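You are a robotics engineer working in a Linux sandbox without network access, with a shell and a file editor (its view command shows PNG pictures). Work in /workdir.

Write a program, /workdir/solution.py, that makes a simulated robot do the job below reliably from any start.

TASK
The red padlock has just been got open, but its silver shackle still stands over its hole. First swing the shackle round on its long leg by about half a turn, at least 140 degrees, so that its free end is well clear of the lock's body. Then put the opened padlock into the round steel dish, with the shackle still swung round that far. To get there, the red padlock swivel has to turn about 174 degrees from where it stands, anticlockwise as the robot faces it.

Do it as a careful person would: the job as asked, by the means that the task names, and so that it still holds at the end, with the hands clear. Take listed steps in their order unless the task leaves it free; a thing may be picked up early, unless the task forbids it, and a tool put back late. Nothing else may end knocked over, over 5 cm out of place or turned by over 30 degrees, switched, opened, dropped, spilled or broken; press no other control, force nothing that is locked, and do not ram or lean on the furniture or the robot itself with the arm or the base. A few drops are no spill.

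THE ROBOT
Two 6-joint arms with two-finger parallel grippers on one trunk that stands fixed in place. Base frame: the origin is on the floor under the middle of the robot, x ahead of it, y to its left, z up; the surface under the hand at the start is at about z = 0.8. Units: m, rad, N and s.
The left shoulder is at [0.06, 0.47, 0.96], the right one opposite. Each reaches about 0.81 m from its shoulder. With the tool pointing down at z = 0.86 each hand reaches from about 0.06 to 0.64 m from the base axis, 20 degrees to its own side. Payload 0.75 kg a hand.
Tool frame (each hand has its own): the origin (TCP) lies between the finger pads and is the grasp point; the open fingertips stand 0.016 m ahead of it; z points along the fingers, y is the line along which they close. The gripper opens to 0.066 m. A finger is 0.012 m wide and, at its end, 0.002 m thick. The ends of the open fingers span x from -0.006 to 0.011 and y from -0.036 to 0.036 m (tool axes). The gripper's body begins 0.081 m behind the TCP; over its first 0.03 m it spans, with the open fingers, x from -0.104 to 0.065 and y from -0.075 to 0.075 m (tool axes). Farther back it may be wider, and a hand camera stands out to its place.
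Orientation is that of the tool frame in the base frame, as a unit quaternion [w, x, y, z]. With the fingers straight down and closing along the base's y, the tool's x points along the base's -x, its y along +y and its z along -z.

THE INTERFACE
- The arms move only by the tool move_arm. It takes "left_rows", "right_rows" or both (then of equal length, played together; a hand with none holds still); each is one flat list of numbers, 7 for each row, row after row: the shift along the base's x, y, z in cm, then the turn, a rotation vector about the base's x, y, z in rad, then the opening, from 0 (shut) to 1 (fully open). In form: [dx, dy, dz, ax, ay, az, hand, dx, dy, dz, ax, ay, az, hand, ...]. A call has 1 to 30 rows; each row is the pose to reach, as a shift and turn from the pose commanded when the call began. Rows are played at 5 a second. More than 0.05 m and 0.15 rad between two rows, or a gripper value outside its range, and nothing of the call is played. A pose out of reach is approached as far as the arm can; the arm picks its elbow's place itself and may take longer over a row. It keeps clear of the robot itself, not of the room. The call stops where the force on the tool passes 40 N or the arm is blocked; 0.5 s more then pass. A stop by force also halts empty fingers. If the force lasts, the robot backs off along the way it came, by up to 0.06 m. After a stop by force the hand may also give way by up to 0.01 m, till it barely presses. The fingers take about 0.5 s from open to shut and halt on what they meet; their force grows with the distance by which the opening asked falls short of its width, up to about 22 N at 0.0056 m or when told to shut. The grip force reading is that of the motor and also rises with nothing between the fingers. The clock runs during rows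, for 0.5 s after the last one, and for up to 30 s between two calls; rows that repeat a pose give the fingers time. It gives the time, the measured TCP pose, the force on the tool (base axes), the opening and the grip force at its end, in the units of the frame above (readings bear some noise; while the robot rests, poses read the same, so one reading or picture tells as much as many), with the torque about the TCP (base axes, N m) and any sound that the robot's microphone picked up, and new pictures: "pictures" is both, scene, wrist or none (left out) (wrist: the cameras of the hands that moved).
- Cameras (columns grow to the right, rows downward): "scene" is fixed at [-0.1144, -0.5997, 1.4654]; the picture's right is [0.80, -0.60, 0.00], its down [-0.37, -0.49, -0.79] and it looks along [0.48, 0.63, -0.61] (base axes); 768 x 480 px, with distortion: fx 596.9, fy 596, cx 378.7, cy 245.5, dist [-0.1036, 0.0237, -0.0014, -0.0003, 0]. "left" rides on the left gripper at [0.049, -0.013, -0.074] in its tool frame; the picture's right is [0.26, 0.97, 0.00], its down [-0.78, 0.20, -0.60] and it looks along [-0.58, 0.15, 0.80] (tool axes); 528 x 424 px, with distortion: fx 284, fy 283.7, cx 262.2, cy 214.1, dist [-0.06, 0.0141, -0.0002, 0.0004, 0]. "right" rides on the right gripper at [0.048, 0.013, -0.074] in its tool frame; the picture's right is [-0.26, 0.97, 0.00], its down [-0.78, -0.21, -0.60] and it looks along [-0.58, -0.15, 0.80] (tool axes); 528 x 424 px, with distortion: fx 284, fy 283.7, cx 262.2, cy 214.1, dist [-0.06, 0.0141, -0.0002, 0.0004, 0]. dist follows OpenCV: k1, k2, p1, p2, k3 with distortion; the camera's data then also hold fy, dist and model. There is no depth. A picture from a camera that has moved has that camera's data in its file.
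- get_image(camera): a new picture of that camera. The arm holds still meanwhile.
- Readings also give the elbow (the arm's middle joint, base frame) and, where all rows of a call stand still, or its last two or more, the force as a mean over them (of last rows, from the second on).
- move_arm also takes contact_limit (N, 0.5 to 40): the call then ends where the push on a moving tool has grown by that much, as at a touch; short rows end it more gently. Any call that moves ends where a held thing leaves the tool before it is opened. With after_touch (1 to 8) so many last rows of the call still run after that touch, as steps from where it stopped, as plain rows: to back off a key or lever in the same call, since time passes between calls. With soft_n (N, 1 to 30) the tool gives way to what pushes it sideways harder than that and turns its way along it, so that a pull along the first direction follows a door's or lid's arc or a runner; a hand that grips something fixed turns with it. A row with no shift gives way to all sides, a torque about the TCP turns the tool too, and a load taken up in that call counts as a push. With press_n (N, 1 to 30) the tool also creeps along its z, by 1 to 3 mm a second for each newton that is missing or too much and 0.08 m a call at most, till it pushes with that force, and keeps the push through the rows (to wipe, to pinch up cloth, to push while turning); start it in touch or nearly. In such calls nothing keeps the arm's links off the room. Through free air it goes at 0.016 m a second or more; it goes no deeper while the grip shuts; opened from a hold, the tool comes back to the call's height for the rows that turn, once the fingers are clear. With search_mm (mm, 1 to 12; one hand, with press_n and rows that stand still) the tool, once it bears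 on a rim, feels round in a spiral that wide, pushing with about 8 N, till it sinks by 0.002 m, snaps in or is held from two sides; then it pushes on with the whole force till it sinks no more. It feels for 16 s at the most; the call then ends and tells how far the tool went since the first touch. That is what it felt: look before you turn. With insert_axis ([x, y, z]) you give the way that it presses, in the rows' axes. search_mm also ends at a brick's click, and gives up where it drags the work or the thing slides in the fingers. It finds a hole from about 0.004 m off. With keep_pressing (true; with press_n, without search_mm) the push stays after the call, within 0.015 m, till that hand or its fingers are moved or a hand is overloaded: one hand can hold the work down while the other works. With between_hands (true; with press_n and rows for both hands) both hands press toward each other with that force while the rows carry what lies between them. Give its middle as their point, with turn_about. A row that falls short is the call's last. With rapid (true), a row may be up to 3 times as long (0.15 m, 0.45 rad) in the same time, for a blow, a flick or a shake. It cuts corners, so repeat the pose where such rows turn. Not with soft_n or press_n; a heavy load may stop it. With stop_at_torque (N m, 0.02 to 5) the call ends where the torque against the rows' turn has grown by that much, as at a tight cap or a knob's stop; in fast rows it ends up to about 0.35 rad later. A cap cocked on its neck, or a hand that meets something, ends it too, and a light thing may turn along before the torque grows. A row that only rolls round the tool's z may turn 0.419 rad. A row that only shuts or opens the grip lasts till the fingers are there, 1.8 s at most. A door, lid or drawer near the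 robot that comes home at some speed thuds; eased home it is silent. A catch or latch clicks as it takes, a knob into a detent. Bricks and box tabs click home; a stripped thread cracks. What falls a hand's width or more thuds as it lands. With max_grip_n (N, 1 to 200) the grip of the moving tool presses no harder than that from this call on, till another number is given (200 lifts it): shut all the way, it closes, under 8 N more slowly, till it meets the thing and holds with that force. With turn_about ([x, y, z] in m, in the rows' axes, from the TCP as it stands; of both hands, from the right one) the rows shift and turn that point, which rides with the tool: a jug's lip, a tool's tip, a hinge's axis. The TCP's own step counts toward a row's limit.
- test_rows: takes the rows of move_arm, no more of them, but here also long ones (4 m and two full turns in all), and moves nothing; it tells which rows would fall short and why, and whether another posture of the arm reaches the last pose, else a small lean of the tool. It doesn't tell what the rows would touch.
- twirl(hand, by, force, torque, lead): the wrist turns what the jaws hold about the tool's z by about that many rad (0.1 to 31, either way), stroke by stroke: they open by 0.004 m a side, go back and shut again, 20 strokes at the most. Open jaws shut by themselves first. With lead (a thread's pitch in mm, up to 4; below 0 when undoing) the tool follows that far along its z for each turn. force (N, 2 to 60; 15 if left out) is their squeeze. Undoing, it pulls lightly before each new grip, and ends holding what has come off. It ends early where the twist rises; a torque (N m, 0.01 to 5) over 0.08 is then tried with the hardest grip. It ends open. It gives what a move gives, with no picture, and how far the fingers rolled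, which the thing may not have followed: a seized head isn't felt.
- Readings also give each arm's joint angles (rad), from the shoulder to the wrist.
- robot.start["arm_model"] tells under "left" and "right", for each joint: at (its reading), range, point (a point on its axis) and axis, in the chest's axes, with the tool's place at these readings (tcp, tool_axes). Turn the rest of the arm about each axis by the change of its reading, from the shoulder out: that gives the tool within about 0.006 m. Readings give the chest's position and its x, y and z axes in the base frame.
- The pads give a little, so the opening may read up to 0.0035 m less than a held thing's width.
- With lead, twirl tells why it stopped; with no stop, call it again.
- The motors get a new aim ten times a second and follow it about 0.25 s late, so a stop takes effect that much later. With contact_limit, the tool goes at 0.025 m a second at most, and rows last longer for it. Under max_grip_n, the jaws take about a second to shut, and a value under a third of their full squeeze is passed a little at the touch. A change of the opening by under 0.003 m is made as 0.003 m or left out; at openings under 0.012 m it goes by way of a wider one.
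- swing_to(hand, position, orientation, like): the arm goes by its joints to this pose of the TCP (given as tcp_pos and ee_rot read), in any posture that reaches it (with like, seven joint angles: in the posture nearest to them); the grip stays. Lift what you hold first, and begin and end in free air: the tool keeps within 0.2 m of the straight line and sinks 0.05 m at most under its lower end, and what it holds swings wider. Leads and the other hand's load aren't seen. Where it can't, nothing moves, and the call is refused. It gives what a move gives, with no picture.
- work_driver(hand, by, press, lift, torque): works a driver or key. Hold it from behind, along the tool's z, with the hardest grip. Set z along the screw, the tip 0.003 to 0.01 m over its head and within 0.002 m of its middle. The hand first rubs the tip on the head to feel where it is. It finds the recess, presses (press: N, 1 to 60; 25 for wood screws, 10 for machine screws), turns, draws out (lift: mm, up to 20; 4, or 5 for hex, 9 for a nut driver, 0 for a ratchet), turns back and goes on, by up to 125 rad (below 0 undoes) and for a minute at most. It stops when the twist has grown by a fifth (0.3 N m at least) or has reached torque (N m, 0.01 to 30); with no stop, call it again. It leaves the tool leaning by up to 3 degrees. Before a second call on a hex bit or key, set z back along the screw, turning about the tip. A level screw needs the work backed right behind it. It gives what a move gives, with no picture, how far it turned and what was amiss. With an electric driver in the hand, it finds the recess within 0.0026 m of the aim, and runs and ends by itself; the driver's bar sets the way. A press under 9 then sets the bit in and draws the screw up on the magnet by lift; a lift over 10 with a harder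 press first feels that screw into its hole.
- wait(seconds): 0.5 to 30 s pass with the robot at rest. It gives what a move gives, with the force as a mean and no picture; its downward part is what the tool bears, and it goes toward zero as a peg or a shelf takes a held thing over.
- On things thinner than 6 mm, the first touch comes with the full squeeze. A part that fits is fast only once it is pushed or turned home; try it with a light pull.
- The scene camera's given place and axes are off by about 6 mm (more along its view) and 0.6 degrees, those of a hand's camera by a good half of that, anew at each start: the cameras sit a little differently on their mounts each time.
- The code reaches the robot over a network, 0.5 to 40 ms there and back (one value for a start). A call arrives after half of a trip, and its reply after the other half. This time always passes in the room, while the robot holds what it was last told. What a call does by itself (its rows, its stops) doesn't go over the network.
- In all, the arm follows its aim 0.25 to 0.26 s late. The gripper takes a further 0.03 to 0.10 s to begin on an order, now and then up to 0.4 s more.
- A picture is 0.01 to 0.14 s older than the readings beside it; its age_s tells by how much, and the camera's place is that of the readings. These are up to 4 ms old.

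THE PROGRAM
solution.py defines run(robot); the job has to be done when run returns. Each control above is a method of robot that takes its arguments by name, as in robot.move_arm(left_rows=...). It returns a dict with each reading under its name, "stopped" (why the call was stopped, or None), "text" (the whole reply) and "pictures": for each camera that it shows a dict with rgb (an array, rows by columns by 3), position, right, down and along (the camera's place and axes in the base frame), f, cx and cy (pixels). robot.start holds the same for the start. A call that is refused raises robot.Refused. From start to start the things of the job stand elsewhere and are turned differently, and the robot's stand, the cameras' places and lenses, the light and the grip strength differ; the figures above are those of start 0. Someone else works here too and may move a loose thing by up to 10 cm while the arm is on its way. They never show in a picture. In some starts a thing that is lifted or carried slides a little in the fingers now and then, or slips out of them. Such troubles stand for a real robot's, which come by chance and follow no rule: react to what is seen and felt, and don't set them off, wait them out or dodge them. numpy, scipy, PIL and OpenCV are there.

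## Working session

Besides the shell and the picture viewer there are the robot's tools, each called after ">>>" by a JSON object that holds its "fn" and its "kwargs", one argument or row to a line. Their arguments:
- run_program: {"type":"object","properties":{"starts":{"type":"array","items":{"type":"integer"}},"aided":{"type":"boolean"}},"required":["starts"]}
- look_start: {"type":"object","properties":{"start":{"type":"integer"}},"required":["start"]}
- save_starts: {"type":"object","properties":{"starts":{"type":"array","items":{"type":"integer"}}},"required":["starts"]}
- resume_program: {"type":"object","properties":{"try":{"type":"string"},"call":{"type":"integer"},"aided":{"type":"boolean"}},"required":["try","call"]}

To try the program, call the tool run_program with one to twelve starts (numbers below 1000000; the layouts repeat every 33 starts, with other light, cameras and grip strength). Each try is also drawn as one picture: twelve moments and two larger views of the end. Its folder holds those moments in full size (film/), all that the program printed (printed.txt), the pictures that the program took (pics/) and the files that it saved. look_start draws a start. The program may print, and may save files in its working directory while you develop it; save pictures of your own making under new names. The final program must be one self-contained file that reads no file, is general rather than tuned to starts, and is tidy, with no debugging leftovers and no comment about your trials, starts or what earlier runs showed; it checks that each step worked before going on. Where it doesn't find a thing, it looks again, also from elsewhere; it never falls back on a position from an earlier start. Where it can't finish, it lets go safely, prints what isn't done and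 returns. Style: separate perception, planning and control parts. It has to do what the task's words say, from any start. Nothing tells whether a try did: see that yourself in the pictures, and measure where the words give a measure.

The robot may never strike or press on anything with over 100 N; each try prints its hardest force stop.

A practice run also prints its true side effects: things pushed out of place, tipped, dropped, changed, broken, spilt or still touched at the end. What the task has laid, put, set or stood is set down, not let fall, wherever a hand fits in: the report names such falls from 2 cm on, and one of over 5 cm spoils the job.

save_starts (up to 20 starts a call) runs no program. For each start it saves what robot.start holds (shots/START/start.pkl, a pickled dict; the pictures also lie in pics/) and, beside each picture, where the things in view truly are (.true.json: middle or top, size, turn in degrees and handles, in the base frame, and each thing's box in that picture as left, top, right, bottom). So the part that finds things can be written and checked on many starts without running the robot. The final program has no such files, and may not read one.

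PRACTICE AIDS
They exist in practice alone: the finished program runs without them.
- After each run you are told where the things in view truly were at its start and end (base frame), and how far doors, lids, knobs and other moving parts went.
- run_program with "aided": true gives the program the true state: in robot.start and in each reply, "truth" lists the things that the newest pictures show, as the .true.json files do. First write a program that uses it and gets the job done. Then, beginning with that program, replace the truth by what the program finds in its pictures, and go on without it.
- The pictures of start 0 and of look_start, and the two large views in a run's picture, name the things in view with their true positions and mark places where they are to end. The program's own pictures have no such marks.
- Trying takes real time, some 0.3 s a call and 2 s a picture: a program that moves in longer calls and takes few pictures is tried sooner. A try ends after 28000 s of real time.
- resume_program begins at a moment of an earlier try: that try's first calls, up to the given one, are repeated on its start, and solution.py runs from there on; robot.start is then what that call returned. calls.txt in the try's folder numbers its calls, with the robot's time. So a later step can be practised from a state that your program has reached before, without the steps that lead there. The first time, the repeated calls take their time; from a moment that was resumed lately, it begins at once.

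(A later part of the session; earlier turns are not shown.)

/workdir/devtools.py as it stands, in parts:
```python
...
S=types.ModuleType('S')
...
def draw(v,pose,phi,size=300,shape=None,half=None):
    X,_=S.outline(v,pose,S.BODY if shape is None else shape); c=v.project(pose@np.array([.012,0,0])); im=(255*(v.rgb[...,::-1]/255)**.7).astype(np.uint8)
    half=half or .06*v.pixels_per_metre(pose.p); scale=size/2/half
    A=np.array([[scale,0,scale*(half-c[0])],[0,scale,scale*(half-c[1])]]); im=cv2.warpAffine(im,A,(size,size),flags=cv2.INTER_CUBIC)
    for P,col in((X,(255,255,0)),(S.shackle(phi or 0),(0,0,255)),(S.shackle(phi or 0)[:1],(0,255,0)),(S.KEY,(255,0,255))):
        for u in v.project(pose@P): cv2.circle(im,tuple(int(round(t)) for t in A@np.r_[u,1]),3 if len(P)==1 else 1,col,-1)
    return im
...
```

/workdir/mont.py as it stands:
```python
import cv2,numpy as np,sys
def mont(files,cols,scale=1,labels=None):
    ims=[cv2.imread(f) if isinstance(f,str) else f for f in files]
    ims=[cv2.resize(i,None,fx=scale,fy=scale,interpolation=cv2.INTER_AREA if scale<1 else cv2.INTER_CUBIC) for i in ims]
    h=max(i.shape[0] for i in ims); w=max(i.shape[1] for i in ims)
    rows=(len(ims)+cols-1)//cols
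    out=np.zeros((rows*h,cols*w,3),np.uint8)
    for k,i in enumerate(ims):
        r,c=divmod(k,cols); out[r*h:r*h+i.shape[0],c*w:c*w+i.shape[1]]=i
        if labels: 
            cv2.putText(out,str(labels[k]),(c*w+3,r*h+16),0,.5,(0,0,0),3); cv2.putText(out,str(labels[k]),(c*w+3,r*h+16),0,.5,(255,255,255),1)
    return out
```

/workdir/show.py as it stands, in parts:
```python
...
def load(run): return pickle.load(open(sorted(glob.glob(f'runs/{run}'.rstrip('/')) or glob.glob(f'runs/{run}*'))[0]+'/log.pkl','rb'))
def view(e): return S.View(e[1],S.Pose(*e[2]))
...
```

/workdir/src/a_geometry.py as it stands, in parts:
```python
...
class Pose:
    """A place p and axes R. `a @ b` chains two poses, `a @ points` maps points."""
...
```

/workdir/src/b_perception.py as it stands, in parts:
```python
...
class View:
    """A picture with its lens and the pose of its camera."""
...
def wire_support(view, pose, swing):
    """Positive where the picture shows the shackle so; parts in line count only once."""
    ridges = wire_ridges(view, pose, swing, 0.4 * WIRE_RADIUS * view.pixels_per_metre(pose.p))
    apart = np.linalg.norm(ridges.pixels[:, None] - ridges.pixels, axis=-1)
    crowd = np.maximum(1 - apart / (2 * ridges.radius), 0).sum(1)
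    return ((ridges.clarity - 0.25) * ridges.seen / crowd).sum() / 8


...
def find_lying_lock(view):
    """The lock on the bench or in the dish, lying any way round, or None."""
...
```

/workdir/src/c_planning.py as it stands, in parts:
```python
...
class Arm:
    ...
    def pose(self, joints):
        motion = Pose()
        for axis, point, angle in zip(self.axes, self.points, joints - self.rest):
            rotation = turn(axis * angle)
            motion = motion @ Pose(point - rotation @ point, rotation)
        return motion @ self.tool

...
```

```bash
cd /workdir; grep -v "^[0-9]* \(travel\|settle\|park\|push\|line_up\|look_from\|pick\)" runs/019_start76/trace.txt | cut -c1-170 | head -150
```

```text
   [0] find_dish: [ 0.3454 -0.3494  0.814 ] (1.6s)
   [1] red_places: [array([0.446 , 0.0096, 0.8075])] (0.0s)
   [2] plan_look: cost 0.9 left None p[388.7   9.6 912.7] x[-0.87  0.   -0.5 ] z[ 0.5  -0.   -0.87] (0.0s)
   [2] find_lying_lock: p[441.5  11.7 801.9] x[-1.   -0.06  0.06] z[0.06 0.03 1.  ] phi -6 b 0.84 w 0.94 (0.3s)
   grasp cost 7.6 left 0.064 p[-0.4  0.  10.2] x[ 0.97  0.   -0.26] z[-0.26  0.   -0.97]
   [3] follow_lying_lock: p[439.1   7.7 805.3] x[-1.   -0.06  0.  ] z[-0.    0.04  1.  ] phi 2 b 0.70 w 1.04 (0.1s)
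11 advance/pick left n3 p[426.  10. 858.] err[-2.   0.6 -0.7][ 0.3  0.2 -0.2] F[ 15. -23.  -1.] gap 0.066 
   [4] follow_lying_lock: p[440.6   8.4 804.7] x[-1.   -0.06  0.02] z[0.02 0.   1.  ] phi 4 b 0.70 w 0.99 (0.1s)
12 advance/pick left n2 p[433.  11. 836.] err[-2.7  2.5 -0.5][0.1 0.2 0.3] F[-18.  24.   0.] gap 0.066 
   [5] follow_lying_lock: p[442.8   8.1 805.3] x[-1.   -0.06  0.07] z[0.07 0.01 1.  ] phi -7 b 0.91 w 0.96 (0.1s)
16 advance/pick left n3 p[442.   6. 817.] err[-1.9 -1.9  3.2][-0.  -0.1  0.2] F[ 11. -19.  16.] gap 0.066 
   [6] follow_lying_lock: p[443.4   7.4 806. ] x[-0.99 -0.06  0.08] z[0.08 0.   1.  ] phi -9 b 0.91 w 0.98 (0.1s)
   [7] find_held_lock: p[ 1.9  0.4 11. ] x[ 0.96 -0.   -0.27] z[-0.27 -0.   -0.96] phi -9 b 0.70 w 0.98 (0.4s)
Looking: harness aim 151
   [8] find_dish: [ 0.3454 -0.3494  0.814 ] (1.6s)
   [9] plan_station: cost 1.0 None None p[415.4  56.2 859.3] x[-0.   -0.91  0.41] z[ 0.01 -0.41 -0.91] (0.1s)
26 swing/travel left n16 p[416.  57. 855.] err[ 0.6  1.1 -3.9][ 0.   0.1 -0.2] F[ 18. -17.  -6.] gap 0.0372 
   [9] find_held_lock: p[ 2.   0.3 10.9] x[ 0.96 -0.   -0.28] z[-0.28 -0.   -0.96] phi -10 b 0.76 w 0.98 (0.4s)
33 swing/line_up right n2 p[403. -16. 908.] err[0.6 0.3 0.8][-0.  -0.3 -0. ] F[-12. -12.   2.] gap 0.0 
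   [10] find_end_face: p[421.7  56.1 852.4] x[-0.   -0.76  0.64] z[0.   0.64 0.76] (0.4s)
34 swing/line_up right n1 p[406. -11. 912.] err[-2.   0.1 -1.6][-0.4  0.   0.1] F[-13. -11.   1.] gap 0.0 
   [11] find_end_face: p[420.7  56.1 852.4] x[-0.   -0.76  0.64] z[0.   0.64 0.76] (0.4s)
   [12] find_fingertips [-12.4  -3.    3.4]
42 swing/push right n8 p[432.   5. 881.] err[1.1 0.3 1. ][ 0.2  0.2 -0.2] F[-12. -10.   2.] gap 0.0 
45 swing/push right n8 p[435.  16. 892.] err[ 1.   0.8 -0.2][-0.2  0.1 -0. ] F[-15. -13.   2.] gap 0.0 
47 swing/push right n8 p[424.  23. 903.] err[-1.2 -0.7  0.2][-0.1 -0.1  0.1] F[17. 13. -4.] gap 0.0 
50 swing/push right n8 p[412.  26. 905.] err[ 0.9 -0.4 -1.8][-0.3 -0.5  0.2] F[19. 14. -4.] gap 0.0 
52 swing/push right n7 p[405.  22. 905.] err[ 7.9 -2.4  2.1][ 0.6 -0.9 -0.4] F[21. 16. -4.] gap 0.0 
54 swing/push right n6 p[402. -14. 937.] err[-0.9 -0.8 -1. ][-0.2  0.1  0.2] F[13. 14. -6.] gap 0.0 
   [13] find_held_lock: p[ 2.   0.4 11. ] x[ 0.96  0.   -0.29] z[-0.29 -0.01 -0.96] phi 125 b 0.77 w 0.88 (0.5s)
   [14] find_dish: [ 0.346  -0.3494  0.814 ] (1.4s)
   [15] plan_placing: cost inf None None None (0.0s)
   [15] plan_relay: cost 0.4 None None p[323.8  -0.2 818.6] x[-0.96 -0.01 -0.29] z[ 0.29 -0.01 -0.96] (0.3s)
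66 lay_aside/travel left n12 p[324.  -1. 842.] err[ 0.6 -0.7 -1.9][-0.  -0.2  0.6] F[ 1. -3.  5.] gap 0.0372 
67 lay_down/settle left n1 p[323.   1. 842.] err[-1.2  1.1  0.2][ 0. -0.  0.] F[ 10. -24.  -6.] gap 0.0372 
68 lay_aside/lay_down left n2 p[325.  -4. 836.] err[ 0.8 -4.2  5.6][-1.  -0.5  0.7] F[-5. 12.  2.] gap 0.0372 
70 lay_aside/lay_down left n3 p[323.  -1. 818.] err[-0.8 -0.4  2. ][ 0.  -0.3  0. ] F[ 2. -4.  7.] gap 0.0372 
74 lay_aside/lay_down left n8 p[305.   0. 877.] err[-1.6 -0.1  1.3][ 0.2 -0.4 -0.1] F[ 0. -0. -9.] gap 0.0502 
   [15] follow_lying_lock: p[321.2   1.  804.6] x[-1.   -0.02  0.05] z[0.05 0.01 1.  ] phi 117 b 0.80 w 0.84 (0.1s)
   grasp cost 0.1 right 0.064 p[-0.4  0.  10.2] x[ 0.97  0.   -0.26] z[-0.26  0.   -0.97]
   [16] follow_lying_lock: p[311.5  -6.5 806.1] x[-1.    0.02  0.06] z[ 0.06 -0.    1.  ] phi 114 b 0.77 w 0.83 (0.1s)
84 advance/pick right n3 p[303.  -7. 861.] err[-0.3 -0.5  0.6][0.  0.  0.3] F[1. 4. 6.] gap 0.0643 
   [17] follow_lying_lock: p[313.7  -8.5 806.3] x[-1.    0.02  0.06] z[ 0.06 -0.03  1.  ] phi 117 b 0.76 w 0.76 (0.1s)
85 advance/pick right n2 p[309.  -9. 838.] err[-1.4 -0.2 -0.2][ 0.1  0.1 -0.2] F[2. 4. 6.] gap 0.0643 
   [18] follow_lying_lock: p[314.1  -9.7 807.5] x[-1.    0.03 -0.03] z[-0.03 -0.03  1.  ] phi 118 b 0.56 w 0.68 (0.1s)
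89 advance/pick right n3 p[314.  -9. 818.] err[-0.2  0.9  2.5][ 0.1 -0.2  0. ] F[-0.  7. 13.] gap 0.0648 
   [19] follow_lying_lock: p[317.1 -11.3 806.7] x[-1.    0.03  0.05] z[ 0.05 -0.01  1.  ] phi 118 b 0.80 w 0.66 (0.1s)
   [20] find_held_lock: p[-0.1 -1.3 13.9] x[ 0.95 -0.04 -0.31] z[-0.31 -0.01 -0.95] phi 112 b 0.71 w 0.69 (0.4s)
   [21] find_dish: [ 0.346  -0.3494  0.814 ] (1.5s)
   [22] plan_placing: cost 0.0 None None p[ 348.9 -340.5  834.7] x[ 0.87 -0.39 -0.31] z[-0.28  0.14 -0.95] (0.0s)
106 lay_in_dish/travel right n52 p[ 352. -341.  878.] err[ 3.  -0.3 -0.4][-0.1 -0.3  0.3] F[2. 2. 5.] gap 0.0374 
   [22] find_held_lock: p[ 0.3 -1.  13.3] x[ 0.95 -0.05 -0.31] z[-0.31 -0.01 -0.95] phi 113 b 0.69 w 0.68 (0.4s)
      fit_dish [ 0.337 -0.349  0.816] support 0.64
   [23] find_dish: [ 0.3372 -0.3494  0.814 ] (0.6s)
108 lay_down/settle right n2 p[ 341. -340.  878.] err[ 1.1 -0.2 -0.8][ 0.1 -0.1 -0. ] F[16.  4. -3.] gap 0.0374 
110 lay_in_dish/lay_down right n4 p[ 338. -340.  845.] err[-1.3 -0.3 -1.3][-0.1  0.4  0.4] F[4. 0. 5.] gap 0.0374 
111 lay_in_dish/lay_down right n2 p[ 340. -340.  834.] err[ 0.2 -0.2  3.1][0.4 0.2 0.6] F[-1. -1. 17.] gap 0.0374 
115 lay_in_dish/lay_down right n8 p[ 358. -352.  892.] err[ 1.5 -3.4  0.5][-0.  -0.2  0.1] F[-2.  1. -9.] gap 0.0504 
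   [24] follow_lying_lock: p[ 335.3 -332.6  821.2] x[ 0.94 -0.33 -0.05] z[ 0.03 -0.06  1.  ] phi 113 b 0.61 w 0.57 (0.1s)
   [25] plan_look: cost inf None None None (0.0s)
   [25] plan_look: cost 1.1 right None p[ 316.5 -386.7  926.4] x[-0.28 -0.82 -0.5 ] z[ 0.16  0.47 -0.87] (0.0s)
   [25] plan_look: cost 0.5 right None p[ 341.2 -389.6  926.4] x[ 0.09 -0.86 -0.5 ] z[-0.05  0.5  -0.87] (0.0s)
   [25] plan_look: cost 0.3 right None p[ 352.  -366.9  934.8] x[ 0.41 -0.85 -0.34] z[-0.15  0.31 -0.94] (0.0s)
   [25] plan_look: cost 0.4 right None p[ 336.2 -389.9  926.4] x[ 0.01 -0.87 -0.5 ] z[-0.01  0.5  -0.87] (0.0s)
   [25] find_lying_lock: p[ 346.5 -338.2  827.8] x[ 0.94 -0.34 -0.04] z[-0.04 -0.24  0.97] phi -25 b 0.64 w 0.35 (0.3s)
   [26] find_dish: [ 0.346  -0.3494  0.814 ] (1.7s)
   grasp cost 0.9 right 0.064 p[-0.4  0.  10.2] x[ 0.97  0.   -0.26] z[-0.26  0.   -0.97]
   [27] follow_lying_lock: p[ 341.5 -335.   826.9] x[ 0.92 -0.38  0.03] z[-0.06 -0.07  1.  ] phi -110 b 0.67 w 0.33 (0.4s)
140 advance/pick right n4 p[ 349. -343.  881.] err[ 0.5 -0.2 -0.1][-0.1 -0.1 -0.2] F[-2. -2.  4.] gap 0.0643 
   [28] follow_lying_lock: p[ 336.2 -335.1  821.9] x[ 0.94 -0.34 -0.01] z[-0.01 -0.06  1.  ] phi 111 b 0.73 w 0.55 (0.1s)
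142 advance/pick right n2 p[ 340. -337.  853.] err[-0.7  1.4 -0.4][-0.1 -0.1  0.1] F[ 0. -1.  5.] gap 0.0643 
   [29] follow_lying_lock: p[ 336.2 -337.4  822.9] x[ 0.93 -0.36  0.04] z[-0.06 -0.05  1.  ] phi 100 b 0.70 w 0.70 (0.1s)
146 advance/pick right n3 p[ 336. -339.  833.] err[ 1.1 -1.2  2. ][-0.1 -0.1 -0.1] F[ 4. -2. 22.] gap 0.065 
   [30] follow_lying_lock: p[ 336.6 -339.2  823.3] x[ 0.93 -0.37  0.05] z[-0.07 -0.05  1.  ] phi 107 b 0.63 w 0.46 (0.1s)
   [31] find_held_lock: p[ 4.1 -0.2  9.6] x[ 0.96  0.   -0.27] z[-0.27  0.   -0.96] phi 107 b 0.57 w 0.62 (0.4s)
   [32] find_dish: [ 0.3482 -0.3464  0.814 ] (1.6s)
   [33] plan_station: cost 0.8 None None p[370.1  -7.6 857.1] x[-0.    0.91  0.41] z[ 0.    0.41 -0.91] (0.1s)
168 swing/travel right n65 p[362.  -8. 854.] err[-8.6 -0.5 -3.3][-0.1  0.8  0.4] F[2. 3. 5.] gap 0.037 
   [33] find_held_lock: p[ 4.  -0.2  9.6] x[ 0.96  0.01 -0.26] z[-0.26  0.02 -0.96] phi 106 b 0.44 w 0.76 (0.4s)
175 swing/line_up left n3 p[349.  67. 907.] err[ 0.1 -1.1  0.3][ 0.  -0.6 -0.3] F[-10.  10.   3.] gap 0.0 
   [34] find_end_face: p[363.    3.3 841.9] x[0.   0.77 0.63] z[ 0.03 -0.63  0.77] (0.4s)
177 swing/line_up left n1 p[352.  73. 902.] err[ 2.2  1.7 -0.5][ 0.1 -0.4  0.4] F[ 1. -3.  5.] gap 0.0 
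   [35] find_end_face: p[363.    3.3 841.9] x[0.   0.77 0.63] z[ 0.03 -0.63  0.77] (0.4s)
   [36] find_fingertips [ 3.8  3.6 -1. ]
184 swing/push left n9 p[359.  39. 860.] err[ 0.9  0.7 -4.2][0.2 0.1 0. ] F[11. -9. -9.] gap 0.0 
186 swing/push left n9 p[358.  29. 878.] err[ 0.4  1.5 -0. ][ 0.3 -0.1  0.1] F[-2.  2. -9.] gap 0.0 
189 swing/push left n9 p[369.  19. 887.] err[-1.3 -0.6 -0.3][-0.1 -0.1 -0.5] F[-13.  10.   2.] gap 0.0 
191 swing/push left n8 p[386.  18. 888.] err[-0.5 -0.8  0.5][-0.  -0.1  0.1] F[-13.  11.   2.] gap 0.0 
194 swing/push left n8 p[399.  24. 883.] err[-0.1 -1.3  3.1][-0.1 -0.1 -0.1] F[-10.   7.   3.] gap 0.0 
196 swing/push left n7 p[396.  62. 913.] err[ 0.5  0.2 -2.6][0.3 0.1 0.1] F[ 13. -12.  -8.] gap 0.0 
   [37] find_held_lock: p[ 3.9 -0.2  9.6] x[ 0.96  0.   -0.27] z[-0.27  0.01 -0.96] phi 165 b 0.43 w 0.92 (0.4s)
   [38] find_dish: [ 0.347  -0.3464  0.814 ] (1.4s)
   [39] plan_placing: cost 0.0 None None p[ 345.5 -334.   831.9] x[ 0.89 -0.37 -0.27] z[-0.25  0.09 -0.96] (0.0s)
218 lay_in_dish/travel right n63 p[ 354. -339.  876.] err[ 8.1 -4.8  0.1][-0.5 -0.5 -0.2] F[2. 2. 5.] gap 0.037 
   [39] find_held_lock: p[ 4.1 -0.2  9.6] x[ 0.97 -0.   -0.26] z[-0.26 -0.01 -0.97] phi 164 b 0.69 w 0.76 (0.4s)
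      fit_dish [ 0.337 -0.346  0.817] support 0.69
   [40] find_dish: [ 0.337  -0.3464  0.814 ] (0.5s)
220 lay_down/settle right n3 p[ 336. -336.  874.] err[ 0.5 -2.1 -2.5][-0.5  0.4 -0.3] F[14.  3. -5.] gap 0.037 
221 lay_down/settle right n1 p[ 335. -334.  876.] err[ 0.2 -0.5  0.2][ 0.2  0.  -0.2] F[13.  4. -5.] gap 0.037 
223 lay_in_dish/lay_down right n5 p[ 334. -335.  842.] err[-1.3 -0.6 -1.3][-0.3  0.5 -0. ] F[2. 1. 5.] gap 0.037 
224 lay_in_dish/lay_down right n2 p[ 335. -334.  833.] err[-0.1  0.   4.5][-0.1  0.2  0.5] F[ 0. -4. 26.] gap 0.037 
228 lay_in_dish/lay_down right n8 p[ 350. -343.  892.] err[ 0.3 -2.9  2. ][ 0.1 -0.4  0.1] F[ -1.   2. -10.] gap 0.0499 
   [41] follow_lying_lock: p[ 335.  -328.9  823.7] x[ 0.93 -0.37  0.06] z[-0.08 -0.06  1.  ] phi 160 b 0.73 w 0.40 (0.1s)
   [42] plan_look: cost inf None None None (0.0s)
   [42] plan_look: cost 1.1 right None p[ 313.7 -382.1  928.9] x[-0.32 -0.8  -0.5 ] z[ 0.19  0.46 -0.87] (0.0s)
   [42] plan_look: cost 0.5 right None p[ 338.2 -386.1  928.9] x[ 0.05 -0.86 -0.5 ] z[-0.03  0.5  -0.87] (0.0s)
   [42] plan_look: cost 0.3 right None p[ 350.  -364.   937.3] x[ 0.37 -0.86 -0.34] z[-0.13  0.31 -0.94] (0.0s)
   [42] plan_look: cost 0.4 right None p[ 333.2 -386.2  928.9] x[-0.03 -0.87 -0.5 ] z[ 0.02  0.5  -0.87] (0.0s)
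   [42] find_lying_lock: p[ 345.4 -335.9  830.3] x[ 0.94 -0.33 -0.03] z[-0.06 -0.25  0.97] phi -110 b 0.57 w 0.46 (0.3s)
   [43] find_dish: [ 0.3474 -0.3464  0.814 ] (1.5s)
   grasp cost 0.9 right 0.064 p[-0.4  0.  10.2] x[ 0.97  0.   -0.26] z[-0.26  0.   -0.97]
   [44] follow_lying_lock: p[ 340.1 -329.1  825.9] x[ 0.93 -0.37  0.02] z[-0.05 -0.07  1.  ] phi -141 b 0.83 w 0.49 (0.1s)
254 advance/pick right n4 p[ 346. -338.  879.] err[-2.3 -0.9 -0.8][-0.5 -0.  -0.2] F[ 1. -1.  5.] gap 0.0638 
   [45] follow_lying_lock: p[ 335.6 -330.6  823. ] x[ 0.93 -0.38  0.06] z[-0.08 -0.06  1.  ] phi 167 b 0.76 w 0.63 (0.1s)
255 advance/pick right n2 p[ 338. -334.  854.] err[ 0.6 -0.  -0.5][ 0.2  0.1 -0.4] F[ 3. -0.  7.] gap 0.0638 
   [46] follow_lying_lock: p[ 335.5 -332.6  823.3] x[ 0.92 -0.38  0.05] z[-0.08 -0.05  1.  ] phi 165 b 0.74 w 0.58 (0.1s)
257 advance/pick right n3 p[ 335. -332.  834.] err[0.6 1.  2.1][ 0.1 -0.2  0.4] F[ 5. -1. 14.] gap 0.0643 
   [47] follow_lying_lock: p[ 335.5 -334.1  823. ] x[ 0.92 -0.38  0.05] z[-0.07 -0.04  1.  ] phi 163 b 0.71 w 0.48 (0.1s)
   [48] find_held_lock: p[ 5.  -0.2  9.8] x[ 0.97  0.01 -0.24] z[-0.24  0.06 -0.97] phi 160 b 0.59 w 0.61 (0.4s)
   [49] find_dish: [ 0.3506 -0.3414  0.814 ] (1.5s)
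   [50] plan_station: cost 0.8 None None p[369.6  -8.8 856.6] x[0.01 0.9  0.44] z[ 0.06  0.44 -0.9 ] (0.1s)
278 swing/travel right n65 p[355.  -9. 856.] err[-14.7   0.1  -0.3][0.7 0.5 0.5] F[ 0. -0.  3.] gap 0.0372 
   [50] find_held_lock: p[ 5.1 -0.2  9.4] x[ 0.97  0.01 -0.25] z[-0.25  0.07 -0.97] phi 161 b 0.60 w 0.79 (0.4s)
284 swing/line_up left n2 p[345.  64. 915.] err[ 2.7 -2.6  2.7][-0.3 -0.5  0.1] F[-9. 12.  2.] gap 0.0 
   [51] find_end_face: p[355.1   4.  845.7] x[-0.    0.75  0.66] z[ 0.03 -0.66  0.75] (0.4s)
286 swing/line_up left n1 p[341.  68. 909.] err[-0.9 -2.   1.2][-0.2 -0.2 -0.2] F[ 0. -4.  5.] gap 0.0 
   [52] find_end_face: p[354.    4.6 845. ] x[-0.    0.75  0.66] z[ 0.03 -0.66  0.75] (0.5s)
   [53] find_fingertips [ 2.9  4.5 -0.7]
294 swing/push left n9 p[349.  40. 864.] err[-1.3 -0.2 -4.2][ 0.7 -0.1  0.2] F[ 0.  1. -9.] gap 0.0 
296 swing/push left n9 p[348.  28. 882.] err[-2.1 -0.  -0.1][ 0.   0.2 -0.1] F[ 0.  2. -9.] gap 0.0 
299 swing/push left n9 p[361.  20. 891.] err[-0.7 -0.4 -0. ][-0.3 -0.4 -0.2] F[-12.  11.   1.] gap 0.0 
301 swing/push left n8 p[378.  20. 891.] err[ 0.1  0.3 -0.7][ 0.1 -0.2  0.2] F[-14.  11.   2.] gap 0.0 
304 swing/push left n8 p[391.  23. 888.] err[ 0.9 -3.   3.6][-0.7 -0.1 -0.2] F[-7.  6.  3.] gap 0.0 
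306 swing/push left n7 p[386.  63. 920.] err[-0.5  1.5 -1.6][ 0.3  0.  -0.2] F[ 12. -13.  -6.] gap 0.0 
   [54] find_held_lock: p[ 4.9 -0.2  9.6] x[ 0.97  0.01 -0.25] z[-0.26  0.08 -0.96] phi 161 b 0.47 w 0.78 (0.4s)
   [55] find_dish: [ 0.35   -0.3414  0.814 ] (1.5s)
   [56] plan_placing: cost 0.0 None None p[ 347.7 -328.   833.5] x[ 0.89 -0.37 -0.26] z[-0.27  0.03 -0.96] (0.0s)
327 lay_in_dish/travel right n62 p[ 357. -334.  878.] err[ 9.3 -6.3  0.4][-1.7 -0.4 -0.5] F[2. 2. 5.] gap 0.0372 
   [56] find_held_lock: p[ 5.  -0.2  9.6] x[ 0.97  0.01 -0.24] z[-0.24  0.05 -0.97] phi 158 b 0.69 w 0.68 (0.3s)
      fit_dish [ 0.338 -0.337  0.815] support 0.70
   [57] find_dish: [ 0.3376 -0.337   0.814 ] (0.4s)
330 lay_down/settle right n4 p[ 336. -328.  874.] err[ 1.3 -4.7 -3.5][-0.7  0.7 -0.3] F[14.  3. -4.] gap 0.0372 
331 lay_down/settle right n1 p[ 334. -323.  878.] err[-1.   0.8 -0.3][-0.2  0.2  0.2] F[11.  3. -7.] gap 0.0372 
332 lay_in_dish/lay_down right n5 p[ 336. -325.  840.] err[ 1.  -1.7 -5.4][-0.2  0.7 -0. ] F[3. 2. 6.] gap 0.0372 
334 lay_in_dish/lay_down right n2 p[ 337. -324.  834.] err[ 1.9 -0.8  4.1][ 0.2 -0.3 -0.3] F[ 9. -1. 17.] gap 0.037 
338 lay_in_dish/lay_down right n8 p[ 348. -327.  893.] err[-0.9 -1.1  2.2][-0.4 -0.4 -0. ] F[ -2.   0. -10.] gap 0.0499 
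   [58] follow_lying_lock: p[ 336.6 -320.6  822.3] x[ 0.93 -0.38  0.02] z[-0.05 -0.05  1.  ] phi 152 b 0.76 w 0.43 (0.1s)
   [59] plan_look: cost inf None None None (0.0s)
   [59] plan_look: cost 1.0 right None p[ 315.2 -373.7  927.5] x[-0.32 -0.8  -0.5 ] z[ 0.19  0.46 -0.87] (0.0s)
   [59] plan_look: cost 0.5 right None p[ 339.6 -377.8  927.5] x[ 0.05 -0.86 -0.5 ] z[-0.03  0.5  -0.87] (0.0s)
```

```bash
cd /workdir; cat > t21.py <<'E'
from devtools import *
import sys
rows=[]
for s in (73,76,82,83):
    D=pickle.load(open(f'runs/019_start{s}/sides.pkl','rb'))
    for i,(pic,cp,lk,tr,tr2,t) in enumerate(D):
        T=tr['things'] if isinstance(tr,dict) else tr
        d={x['name']:x for x in T}
        if i==0 and s==73: print(d.keys()); print([d[k] for k in d if 'red' in k])
        rows.append((s,i,t,pic,cp,lk,d))
pickle.dump(rows,open('v/sides.pkl','wb')); print(len(rows))
E
python t21.py
```

```text
dict_keys(['red padlock', 'steel parts dish', 'red padlock shackle', 'red padlock key', 'red padlock cylinder', 'twenty-two millimetre spanner', 'small padlock shackle', 'small padlock', 'vice jaw', 'blue padlock shackle', 'vice screw bar', 'blue padlock', 'seventeen millimetre spanner'])
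[{'name': 'red padlock', 'centre': [0.365, -0.187, 0.822], 'size': [0.038, 0.015, 0.033], 'yaw': 86.0, 'tilt': 90, 'foot_top_z': [0.814, 0.829]}, {'name': 'red padlock shackle', 'centre': [0.398, -0.213, 0.828], 'handles': [[0.409, -0.215, 0.828]], 'moves': 'slides', 'axis': [1.0, -0.07, 0.0], 'now': 0.008, 'shut_open': [0.0, 0.008]}, {'name': 'red padlock key', 'centre': [0.347, -0.186, 0.822], 'size': [0.021, 0.002, 0.038], 'yaw': 86.0, 'tilt': 90, 'foot_top_z': [0.821, 0.823]}, {'name': 'red padlock cylinder', 'centre': [0.357, -0.187, 0.822], 'moves': 'turns', 'axis': [1.0, -0.07, 0.0], 'pivot': [0.349, -0.186, 0.822], 'now': -0.0, 'shut_open': [0.0, 75.0]}]
103
```

```bash
cd /workdir; cat > t22.py <<'E'
from devtools import *
rows=pickle.load(open('v/sides.pkl','rb'))
def truephi(d):
    L=np.array(d['red padlock']['centre']); s=d['red padlock shackle']; ax=np.array(s['axis']); ax/=np.linalg.norm(ax)
    y=np.cross([0,0,1],ax); y/=np.linalg.norm(y); z=np.cross(ax,y); c=np.array(s['centre'])-L
    return np.degrees(np.arctan2(c@z, c@y+0.0125)), c@z*1000, c@y*1000
ims=[];labs=[];last=None
for s,i,t,pic,cp,lk,d in rows:
    if 'red padlock shackle' not in d: print(s,i,'no truth'); continue
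    v=S.View(pic,S.Pose(*cp)); r=S.find_lying_lock(v); tp=truephi(d)
    print(s,i,t,'true %.0f (z%.0f y%.0f)'%tp,'before %.0f'%(lk[2]/S.DEG),'side', None if r is None else '%.0f b%.2f w%.2f z%s'%(r.swing/S.DEG,r.body,r.wire,r.pose.R[:,2].round(2)))
    if r is not None: ims.append(draw(v,r.pose,r.swing,220)); labs.append(f'{s}/{i} t{t} T{tp[0]:.0f} R{r.swing/S.DEG:.0f}')
pickle.dump((ims,labs),open('v/ims.pkl','wb'))
cv2.imwrite('v/a.png',mont(ims[::4][:24],6,1,labs[::4][:24]))
E
python t22.py
```

```text
73 0 -25 true 152 (z6 y-24) before 159 side 149 b0.64 w0.10 z[-0.04  0.04  1.  ]
73 1 0 true 152 (z6 y-24) before 159 side 147 b0.67 w0.44 z[-0.03 -0.01  1.  ]
73 2 25 true 152 (z6 y-24) before 159 side 147 b0.64 w0.50 z[-0.03  0.01  1.  ]
73 3 45 true 152 (z6 y-24) before 159 side 125 b0.74 w0.40 z[0.   0.06 1.  ]
73 4 -25 true 176 (z1 y-26) before 156 side None
73 5 0 true 176 (z1 y-26) before 156 side -65 b0.71 w0.52 z[-0.01  0.08  1.  ]
73 6 25 true 176 (z1 y-26) before 156 side 177 b0.61 w0.88 z[-0.04  0.12  0.99]
73 7 -25 true -175 (z-1 y-25) before 171 side 176 b0.63 w0.19 z[-0.04 -0.01  1.  ]
73 8 0 true -175 (z-1 y-25) before 171 side 179 b0.64 w0.60 z[-0.03 -0.    1.  ]
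73 9 25 true -175 (z-1 y-25) before 171 side -121 b0.50 w0.61 z[-0.    0.03  1.  ]
73 10 45 true -175 (z-1 y-25) before 171 side 124 b0.71 w0.39 z[0.01 0.06 1.  ]
73 11 -25 true -175 (z-1 y-25) before 166 side -178 b0.60 w0.12 z[-0.05  0.05  1.  ]
73 12 0 true -175 (z-1 y-25) before 166 side 172 b0.61 w0.56 z[-0.04 -0.05  1.  ]
73 13 25 true -175 (z-1 y-25) before 166 side -122 b0.54 w0.71 z[-0.01  0.03  1.  ]
73 14 45 true -175 (z-1 y-25) before 166 side 123 b0.73 w0.44 z[0.02 0.05 1.  ]
73 15 -25 true -176 (z-1 y-26) before 167 side 179 b0.66 w0.29 z[-0.03  0.02  1.  ]
73 16 0 true -176 (z-1 y-26) before 167 side 178 b0.63 w0.65 z[-0.03  0.01  1.  ]
73 17 25 true -176 (z-1 y-26) before 167 side -120 b0.64 w0.73 z[-0.02  0.02  1.  ]
73 18 45 true -176 (z-1 y-26) before 167 side 122 b0.71 w0.42 z[-0.    0.04  1.  ]
73 19 -25 true -176 (z-1 y-25) before -174 side 64 b0.66 w0.15 z[-0.02  0.03  1.  ]
73 20 0 true -176 (z-1 y-25) before -174 side -65 b0.69 w0.63 z[0.   0.07 1.  ]
73 21 25 true -176 (z-1 y-25) before -174 side -176 b0.63 w0.86 z[-0.04  0.11  0.99]
73 22 -25 true -175 (z-1 y-25) before 170 side -179 b0.60 w0.14 z[-0.06  0.02  1.  ]
73 23 0 true -175 (z-1 y-25) before 170 side 178 b0.63 w0.57 z[-0.02 -0.    1.  ]
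73 24 25 true -175 (z-1 y-25) before 170 side -120 b0.70 w0.74 z[-0.01  0.02  1.  ]
73 25 45 true -175 (z-1 y-25) before 170 side 122 b0.71 w0.39 z[-0.    0.04  1.  ]
73 26 -25 true -176 (z-1 y-26) before -173 side -3 b0.69 w0.35 z[-0.03  0.03  1.  ]
73 27 0 true -176 (z-1 y-26) before -173 side -65 b0.73 w0.43 z[-0.01  0.06  1.  ]
73 28 25 true -176 (z-1 y-26) before -173 side 161 b0.57 w0.82 z[-0.02  0.15  0.99]
76 0 0 true 105 (z11 y-15) before 113 side 92 b0.63 w0.21 z[-0.1  -0.2   0.97]
76 1 25 true 105 (z11 y-15) before 113 side 97 b0.70 w0.28 z[-0.16 -0.21  0.96]
76 2 45 true 105 (z11 y-15) before 113 side 103 b0.81 w0.29 z[-0.04 -0.08  1.  ]
76 3 0 true 171 (z2 y-26) before 160 side 149 b0.70 w0.23 z[-0.14 -0.23  0.96]
76 4 25 true 171 (z2 y-26) before 160 side -110 b0.70 w0.53 z[-0.1  -0.19  0.98]
76 5 45 true 171 (z2 y-26) before 160 side 171 b0.81 w0.26 z[-0.04 -0.09  1.  ]
76 6 0 true 171 (z2 y-25) before 152 side 148 b0.74 w0.36 z[-0.14 -0.27  0.95]
76 7 25 true 171 (z2 y-25) before 152 side -114 b0.79 w0.52 z[-0.15 -0.26  0.95]
76 8 45 true 171 (z2 y-25) before 152 side -148 b0.81 w0.32 z[-0.03 -0.1   0.99]
76 9 0 true 180 (z0 y-26) before -164 side 157 b0.71 w0.35 z[-0.14 -0.26  0.96]
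76 10 25 true 180 (z0 y-26) before -164 side -119 b0.73 w0.49 z[-0.11 -0.23  0.97]
76 11 45 true 180 (z0 y-26) before -164 side 120 b0.83 w0.25 z[-0.02 -0.08  1.  ]
76 12 -25 true -176 (z-1 y-26) before -171 side -177 b0.77 w0.15 z[-0.02 -0.13  0.99]
76 13 0 true -176 (z-1 y-26) before -171 side -173 b0.74 w0.31 z[-0.14 -0.29  0.95]
76 14 25 true -176 (z-1 y-26) before -171 side -125 b0.63 w0.58 z[-0.1  -0.2   0.97]
76 15 45 true -176 (z-1 y-26) before -171 side -130 b0.86 w0.42 z[-0.02 -0.1   1.  ]
76 16 -25 true -176 (z-1 y-26) before -172 side 176 b0.80 w0.21 z[-0.02 -0.11  0.99]
76 17 0 true -176 (z-1 y-26) before -172 side 169 b0.67 w0.27 z[-0.13 -0.22  0.97]
76 18 25 true -176 (z-1 y-26) before -172 side -127 b0.70 w0.62 z[-0.06 -0.11  0.99]
76 19 45 true -176 (z-1 y-26) before -172 side -172 b0.84 w0.27 z[-0.03 -0.07  1.  ]
82 0 -25 true 171 (z2 y-25) before -174 side -115 b0.67 w0.27 z[ 0.01  0.03 -1.  ]
82 1 0 true 171 (z2 y-25) before -174 side -68 b0.73 w0.72 z[0.04 0.02 1.  ]
82 2 25 true 171 (z2 y-25) before -174 side -106 b0.56 w0.99 z[-0.01  0.05  1.  ]
82 3 -25 true -175 (z-1 y-25) before -175 side 166 b0.64 w0.02 z[-0.01 -0.03  1.  ]
82 4 0 true -175 (z-1 y-25) before -175 side -67 b0.74 w0.71 z[0.04 0.03 1.  ]
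82 5 25 true -175 (z-1 y-25) before -175 side -123 b0.61 w0.97 z[0.02 0.02 1.  ]
82 6 -25 true -176 (z-1 y-25) before -178 side -179 b0.69 w0.38 z[-0.   -0.03  1.  ]
82 7 0 true -176 (z-1 y-25) before -178 side -172 b0.61 w0.22 z[-0.01 -0.03  1.  ]
82 8 25 true -176 (z-1 y-25) before -178 side -122 b0.67 w0.81 z[ 0.   -0.04  1.  ]
82 9 45 true -176 (z-1 y-25) before -178 side -148 b0.80 w0.79 z[-0.01 -0.06  1.  ]
82 10 -25 true -175 (z-1 y-25) before 179 side -178 b0.69 w0.42 z[-0.02 -0.04  1.  ]
82 11 0 true -175 (z-1 y-25) before 179 side -178 b0.67 w0.35 z[-0.02 -0.07  1.  ]
82 12 25 true -175 (z-1 y-25) before 179 side -121 b0.69 w0.80 z[-0.   -0.04  1.  ]
82 13 45 true -175 (z-1 y-25) before 179 side -151 b0.74 w0.80 z[ 0.02 -0.06  1.  ]
83 0 -25 true 166 (z3 y-24) before 164 side 159 b0.71 w0.10 z[-0.04 -0.08  1.  ]
83 1 0 true 166 (z3 y-24) before 164 side 146 b0.73 w0.31 z[-0.09 -0.17  0.98]
83 2 25 true 166 (z3 y-24) before 164 side -99 b0.64 w0.55 z[-0.01  0.    1.  ]
83 3 45 true 166 (z3 y-24) before 164 side 163 b0.80 w0.32 z[-0.09 -0.04  0.99]
83 4 -25 true 171 (z2 y-25) before 166 side 159 b0.64 w0.38 z[-0.05 -0.1   0.99]
83 5 0 true 171 (z2 y-25) before 166 side 165 b0.71 w0.50 z[-0.03 -0.01  1.  ]
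83 6 25 true 171 (z2 y-25) before 166 side -103 b0.69 w0.58 z[-0.01 -0.02  1.  ]
83 7 45 true 171 (z2 y-25) before 166 side 122 b0.73 w0.24 z[0.01 0.01 1.  ]
83 8 -25 true 171 (z2 y-25) before 162 side None
83 9 0 true 171 (z2 y-25) before 162 side 167 b0.67 w0.26 z[-0.03 -0.01  1.  ]
83 10 25 true 171 (z2 y-25) before 162 side -111 b0.54 w0.46 z[-0.1  -0.02  1.  ]
83 11 45 true 171 (z2 y-25) before 162 side 118 b0.83 w0.35 z[-0.09 -0.01  1.  ]
83 12 -25 true 175 (z1 y-25) before 172 side 169 b0.73 w0.10 z[-0.06 -0.09  0.99]
83 13 0 true 175 (z1 y-25) before 172 side 175 b0.67 w0.30 z[-0.03  0.    1.  ]
83 14 25 true 175 (z1 y-25) before 172 side -122 b0.59 w0.51 z[-0.1  -0.03  0.99]
83 15 45 true 175 (z1 y-25) before 172 side 119 b0.79 w0.31 z[-0.07 -0.01  1.  ]
83 16 -25 true 175 (z1 y-25) before 172 side 166 b0.76 w0.20 z[-0.06 -0.11  0.99]
83 17 0 true 175 (z1 y-25) before 172 side 156 b0.73 w0.31 z[-0.1  -0.17  0.98]
83 18 25 true 175 (z1 y-25) before 172 side -111 b0.66 w0.51 z[-0.05 -0.12  0.99]
83 19 45 true 175 (z1 y-25) before 172 side -158 b0.83 w0.28 z[-0.1  -0.03  1.  ]
83 20 -25 true -176 (z-1 y-26) before -176 side 175 b0.66 w0.31 z[-0.01 -0.06  1.  ]
83 21 0 true -176 (z-1 y-26) before -176 side 165 b0.69 w0.39 z[-0.02 -0.13  0.99]
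83 22 25 true -176 (z-1 y-26) before -176 side -121 b0.66 w0.66 z[-0.03 -0.07  1.  ]
83 23 45 true -176 (z-1 y-26) before -176 side 123 b0.73 w0.35 z[0.01 0.02 1.  ]
83 24 -25 true -176 (z-1 y-25) before 174 side -175 b0.66 w0.25 z[-0.04  0.05  1.  ]
83 25 0 true -176 (z-1 y-25) before 174 side -174 b0.69 w0.34 z[-0.03  0.02  1.  ]
83 26 25 true -176 (z-1 y-25) before 174 side -130 b0.66 w0.21 z[-0.04  0.11  0.99]
83 27 45 true -176 (z-1 y-25) before 174 side -164 b0.80 w0.65 z[-0.03  0.07  1.  ]
83 28 -25 true -176 (z-1 y-26) before -173 side 174 b0.67 w0.25 z[-0.   -0.08  1.  ]
83 29 0 true -176 (z-1 y-26) before -173 side 176 b0.64 w0.43 z[-0.01 -0.05  1.  ]
83 30 25 true -176 (z-1 y-26) before -173 side -117 b0.69 w0.68 z[ 0.   -0.05  1.  ]
83 31 45 true -176 (z-1 y-26) before -173 side 122 b0.71 w0.42 z[-0.01  0.    1.  ]
83 32 -25 true -176 (z-1 y-26) before 173 side -177 b0.63 w0.29 z[-0.04  0.05  1.  ]
83 33 0 true -176 (z-1 y-26) before 173 side -173 b0.70 w0.33 z[-0.03  0.03  1.  ]
83 34 25 true -176 (z-1 y-26) before 173 side 135 b0.66 w0.18 z[-0.03  0.1   0.99]
83 35 45 true -176 (z-1 y-26) before 173 side -164 b0.81 w0.68 z[-0.02  0.05  1.  ]
83 36 -25 true -176 (z-1 y-26) before 174 side -170 b0.59 w0.15 z[-0.01  0.    1.  ]
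83 37 0 true -176 (z-1 y-26) before 174 side 171 b0.49 w0.03 z[-0.15 -0.02  0.99]
83 38 25 true -176 (z-1 y-26) before 174 side -137 b0.67 w0.37 z[0.01 0.06 1.  ]
83 39 45 true -176 (z-1 y-26) before 174 side 124 b0.71 w0.30 z[-0.07 -0.01  1.  ]
```

View /workdir/v/a.png

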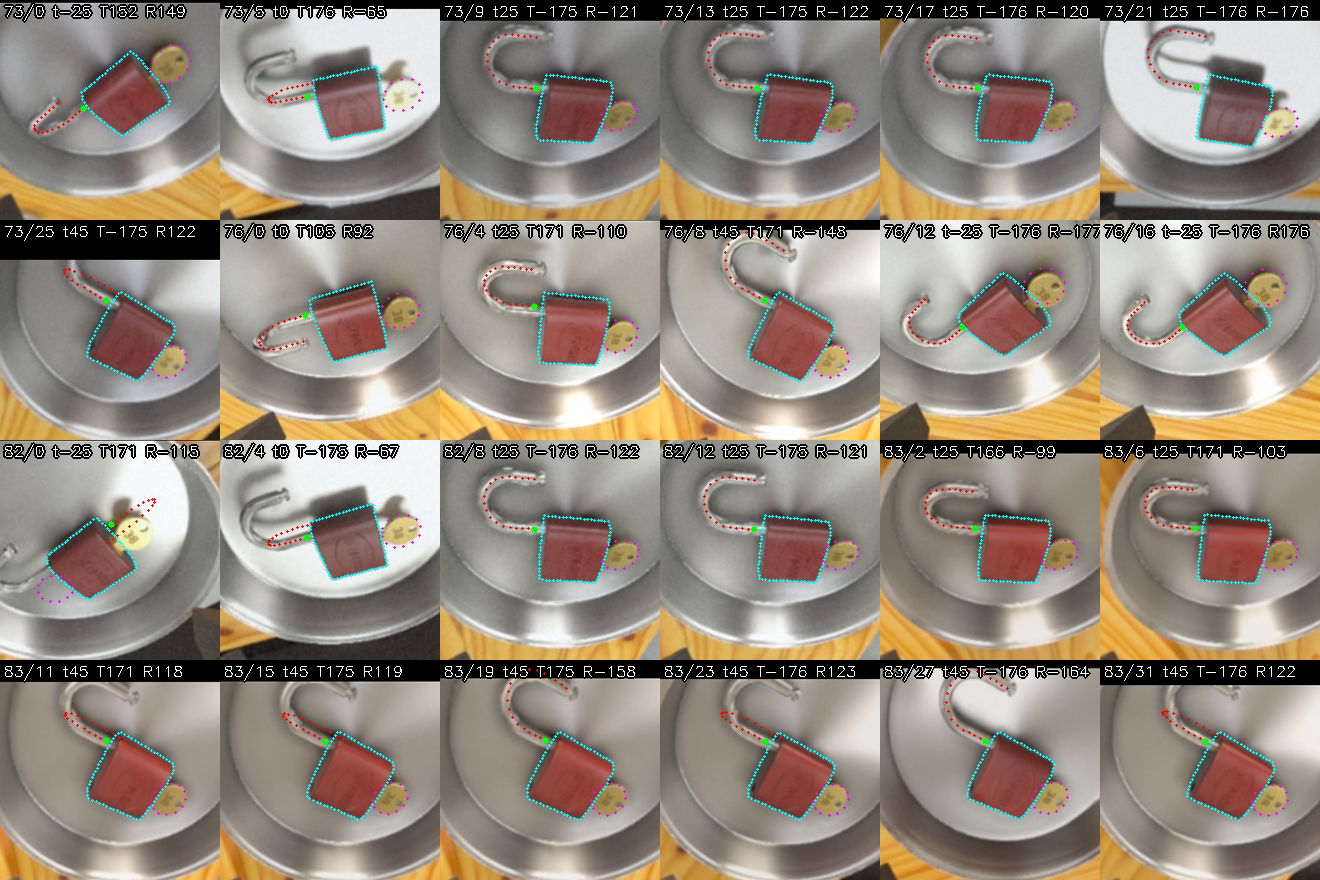

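```bash
cd /workdir; cat > t23.py <<'E'
from show import *
ims=[];labs=[]
for s in (73,76,82,83):
    log=load(f'019_start{s}'); phi=None; n=0
    for i,e in enumerate(log):
        if e[0]=='find_held_lock' and e[4] is not None: phi=e[4][2]
        if e[0]=='find_end_face' and e[4] is not None and log[i-1][0]=='find_end_face':
            v=view(e); P=S.Pose(*e[4])
            ph=np.arange(-30,215,3)*S.DEG; sup=[S.wire_support(v,P,p) for p in ph]; b=ph[np.argmax(sup)]
            print(s,i,'held %.0f'%(phi/S.DEG),'pusher %.0f w %.2f'%(b/S.DEG,max(sup)))
            ims.append(draw(v,P,b,260,S.END_FACE)); labs.append(f'{s}/{i} H{phi/S.DEG:.0f} P{b/S.DEG:.0f}')
cv2.imwrite('v/a.png',mont(ims[:20],5,1,labs[:20]))
E
python t23.py; grep -n "CALL\|Looking\|Stopping" runs/019_start{76,82,70}/trace.txt | cut -c1-400
```

```text
73 11 held 1 pusher 0 w 0.59
73 28 held 157 pusher 159 w 0.52
73 45 held 42 pusher 6 w 0.55
73 61 held 177 pusher 183 w 0.49
73 85 held 172 pusher 180 w 0.59
73 102 held 172 pusher 180 w 0.57
73 119 held 172 pusher 180 w 0.59
73 136 held 86 pusher 3 w 0.42
73 151 held 157 pusher 165 w 0.53
73 175 held 169 pusher 183 w 0.59
73 192 held 68 pusher 0 w 0.38
73 196 held 72 pusher 54 w 0.26
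76 11 held -10 pusher 3 w 0.56
76 35 held 106 pusher 120 w 0.49
76 52 held 161 pusher 174 w 0.53
76 69 held 164 pusher 180 w 0.59
76 90 held 168 pusher 180 w 0.55
76 107 held 170 pusher 186 w 0.58
82 31 held -3 pusher 9 w 0.58
82 48 held 93 pusher 6 w 0.52
82 52 held 99 pusher 6 w 0.52
82 68 held 171 pusher 174 w 0.43
82 92 held 174 pusher 174 w 0.51
82 109 held 172 pusher 180 w 0.54
83 12 held -15 pusher 12 w 0.50
83 36 held 163 pusher 159 w 0.54
83 53 held 162 pusher 159 w 0.54
83 70 held 165 pusher 162 w 0.55
83 87 held 166 pusher 171 w 0.57
83 104 held 91 pusher 174 w 0.57
83 108 held 91 pusher 171 w 0.53
83 112 held 91 pusher 171 w 0.56
83 116 held 91 pusher 177 w 0.52
83 133 held 167 pusher 180 w 0.50
83 150 held 176 pusher 174 w 0.54
83 167 held 168 pusher 177 w 0.57
83 184 held 174 pusher 171 w 0.58
runs/019_start76/trace.txt:19:Looking: harness aim 151
runs/019_start76/trace.txt:254:Looking again, as the right arm was stopped: it fell short.
runs/019_start76/trace.txt:255:   CALL ['run', 'finish', 'let_go', 'regain_posture'] None [] [ 0.426 -0.316  1.883  0.005  1.585  0.419] [ 0.4294 -0.3127  1.8633  0.0002  1.5917  0.4284]
runs/019_start82/trace.txt:22:Looking: harness aim 142
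runs/019_start82/trace.txt:25:   CALL ['travel', '_follow', 'follow', 'play'] stopped in row 17 (right hand): the held thing left the tool; the commanded pose is now the measured one [] [0.89  0.607 1.422 0.332 0.81  2.244] [0.8896 0.5563 1.427  0.3436 0.8028 2.263 ]
runs/019_start82/trace.txt:27:Looking again, as the lock slipped out of the fingers.
runs/019_start82/trace.txt:48:Looking: harness aim 142
runs/019_start82/trace.txt:55:Looking again, as the right arm was stopped: it fell short.
runs/019_start82/trace.txt:57:   CALL ['run', 'finish', 'let_go', 'regain_posture'] None [] [ 0.433 -0.29   1.88   0.003  1.585  0.426] [ 0.4301 -0.3126  1.8636  0.0003  1.5914  0.4292]
runs/019_start82/trace.txt:85:Looking: harness aim 142
runs/019_start82/trace.txt:191:Looking again, as the lock is not where it was.
runs/019_start70/trace.txt:15:Looking again, as the lock is not where it was.
runs/019_start70/trace.txt:37:Looking: harness aim 107
runs/019_start70/trace.txt:40:   CALL ['travel', '_follow', 'follow', 'play'] stopped in row 11 (left hand): the held thing left the tool; the commanded pose is now the measured one [] [0.885 0.754 1.1   0.129 1.082 1.604] [0.8907 0.5601 1.3984 0.354  0.8235 2.2611]
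runs/019_start70/trace.txt:42:Looking again, as the lock slipped out of the fingers.
runs/019_start70/trace.txt:62:Looking: harness aim 107
runs/019_start70/trace.txt:89:   CALL ['travel', '_follow', 'follow', 'play'] stopped in row 5 (right hand): the held thing left the tool; the commanded pose is now the measured one [] [0.876 0.539 1.44  0.333 0.85  2.093] [0.8234 0.3916 1.5635 0.2468 1.0607 0.139 ]
runs/019_start70/trace.txt:91:Looking again, as the lock slipped out of the fingers.
runs/019_start70/trace.txt:103:Looking again, as the lock is not where it was.
runs/019_start70/trace.txt:118:Looking again, as the lock is not where it was.
runs/019_start70/trace.txt:136:Looking again, as the lock is not where it was.
runs/019_start70/trace.txt:161:Looking again, as the lock is not where it was.
runs/019_start70/trace.txt:173:Looking again, as the lock is not where it was.
runs/019_start70/trace.txt:186:Looking again, as the lock is not where it was.
runs/019_start70/trace.txt:208:Looking again, as the lock is not where it was.
runs/019_start70/trace.txt:224:Looking again, as the lock is not where it was.
runs/019_start70/trace.txt:237:Looking again, as the lock is not where it was.
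runs/019_start70/trace.txt:262:Looking again, as the lock is not where it was.
runs/019_start70/trace.txt:274:Looking again, as the lock is not where it was.
runs/019_start70/trace.txt:276:Stopping, as the right arm was stopped: it fell short.
```

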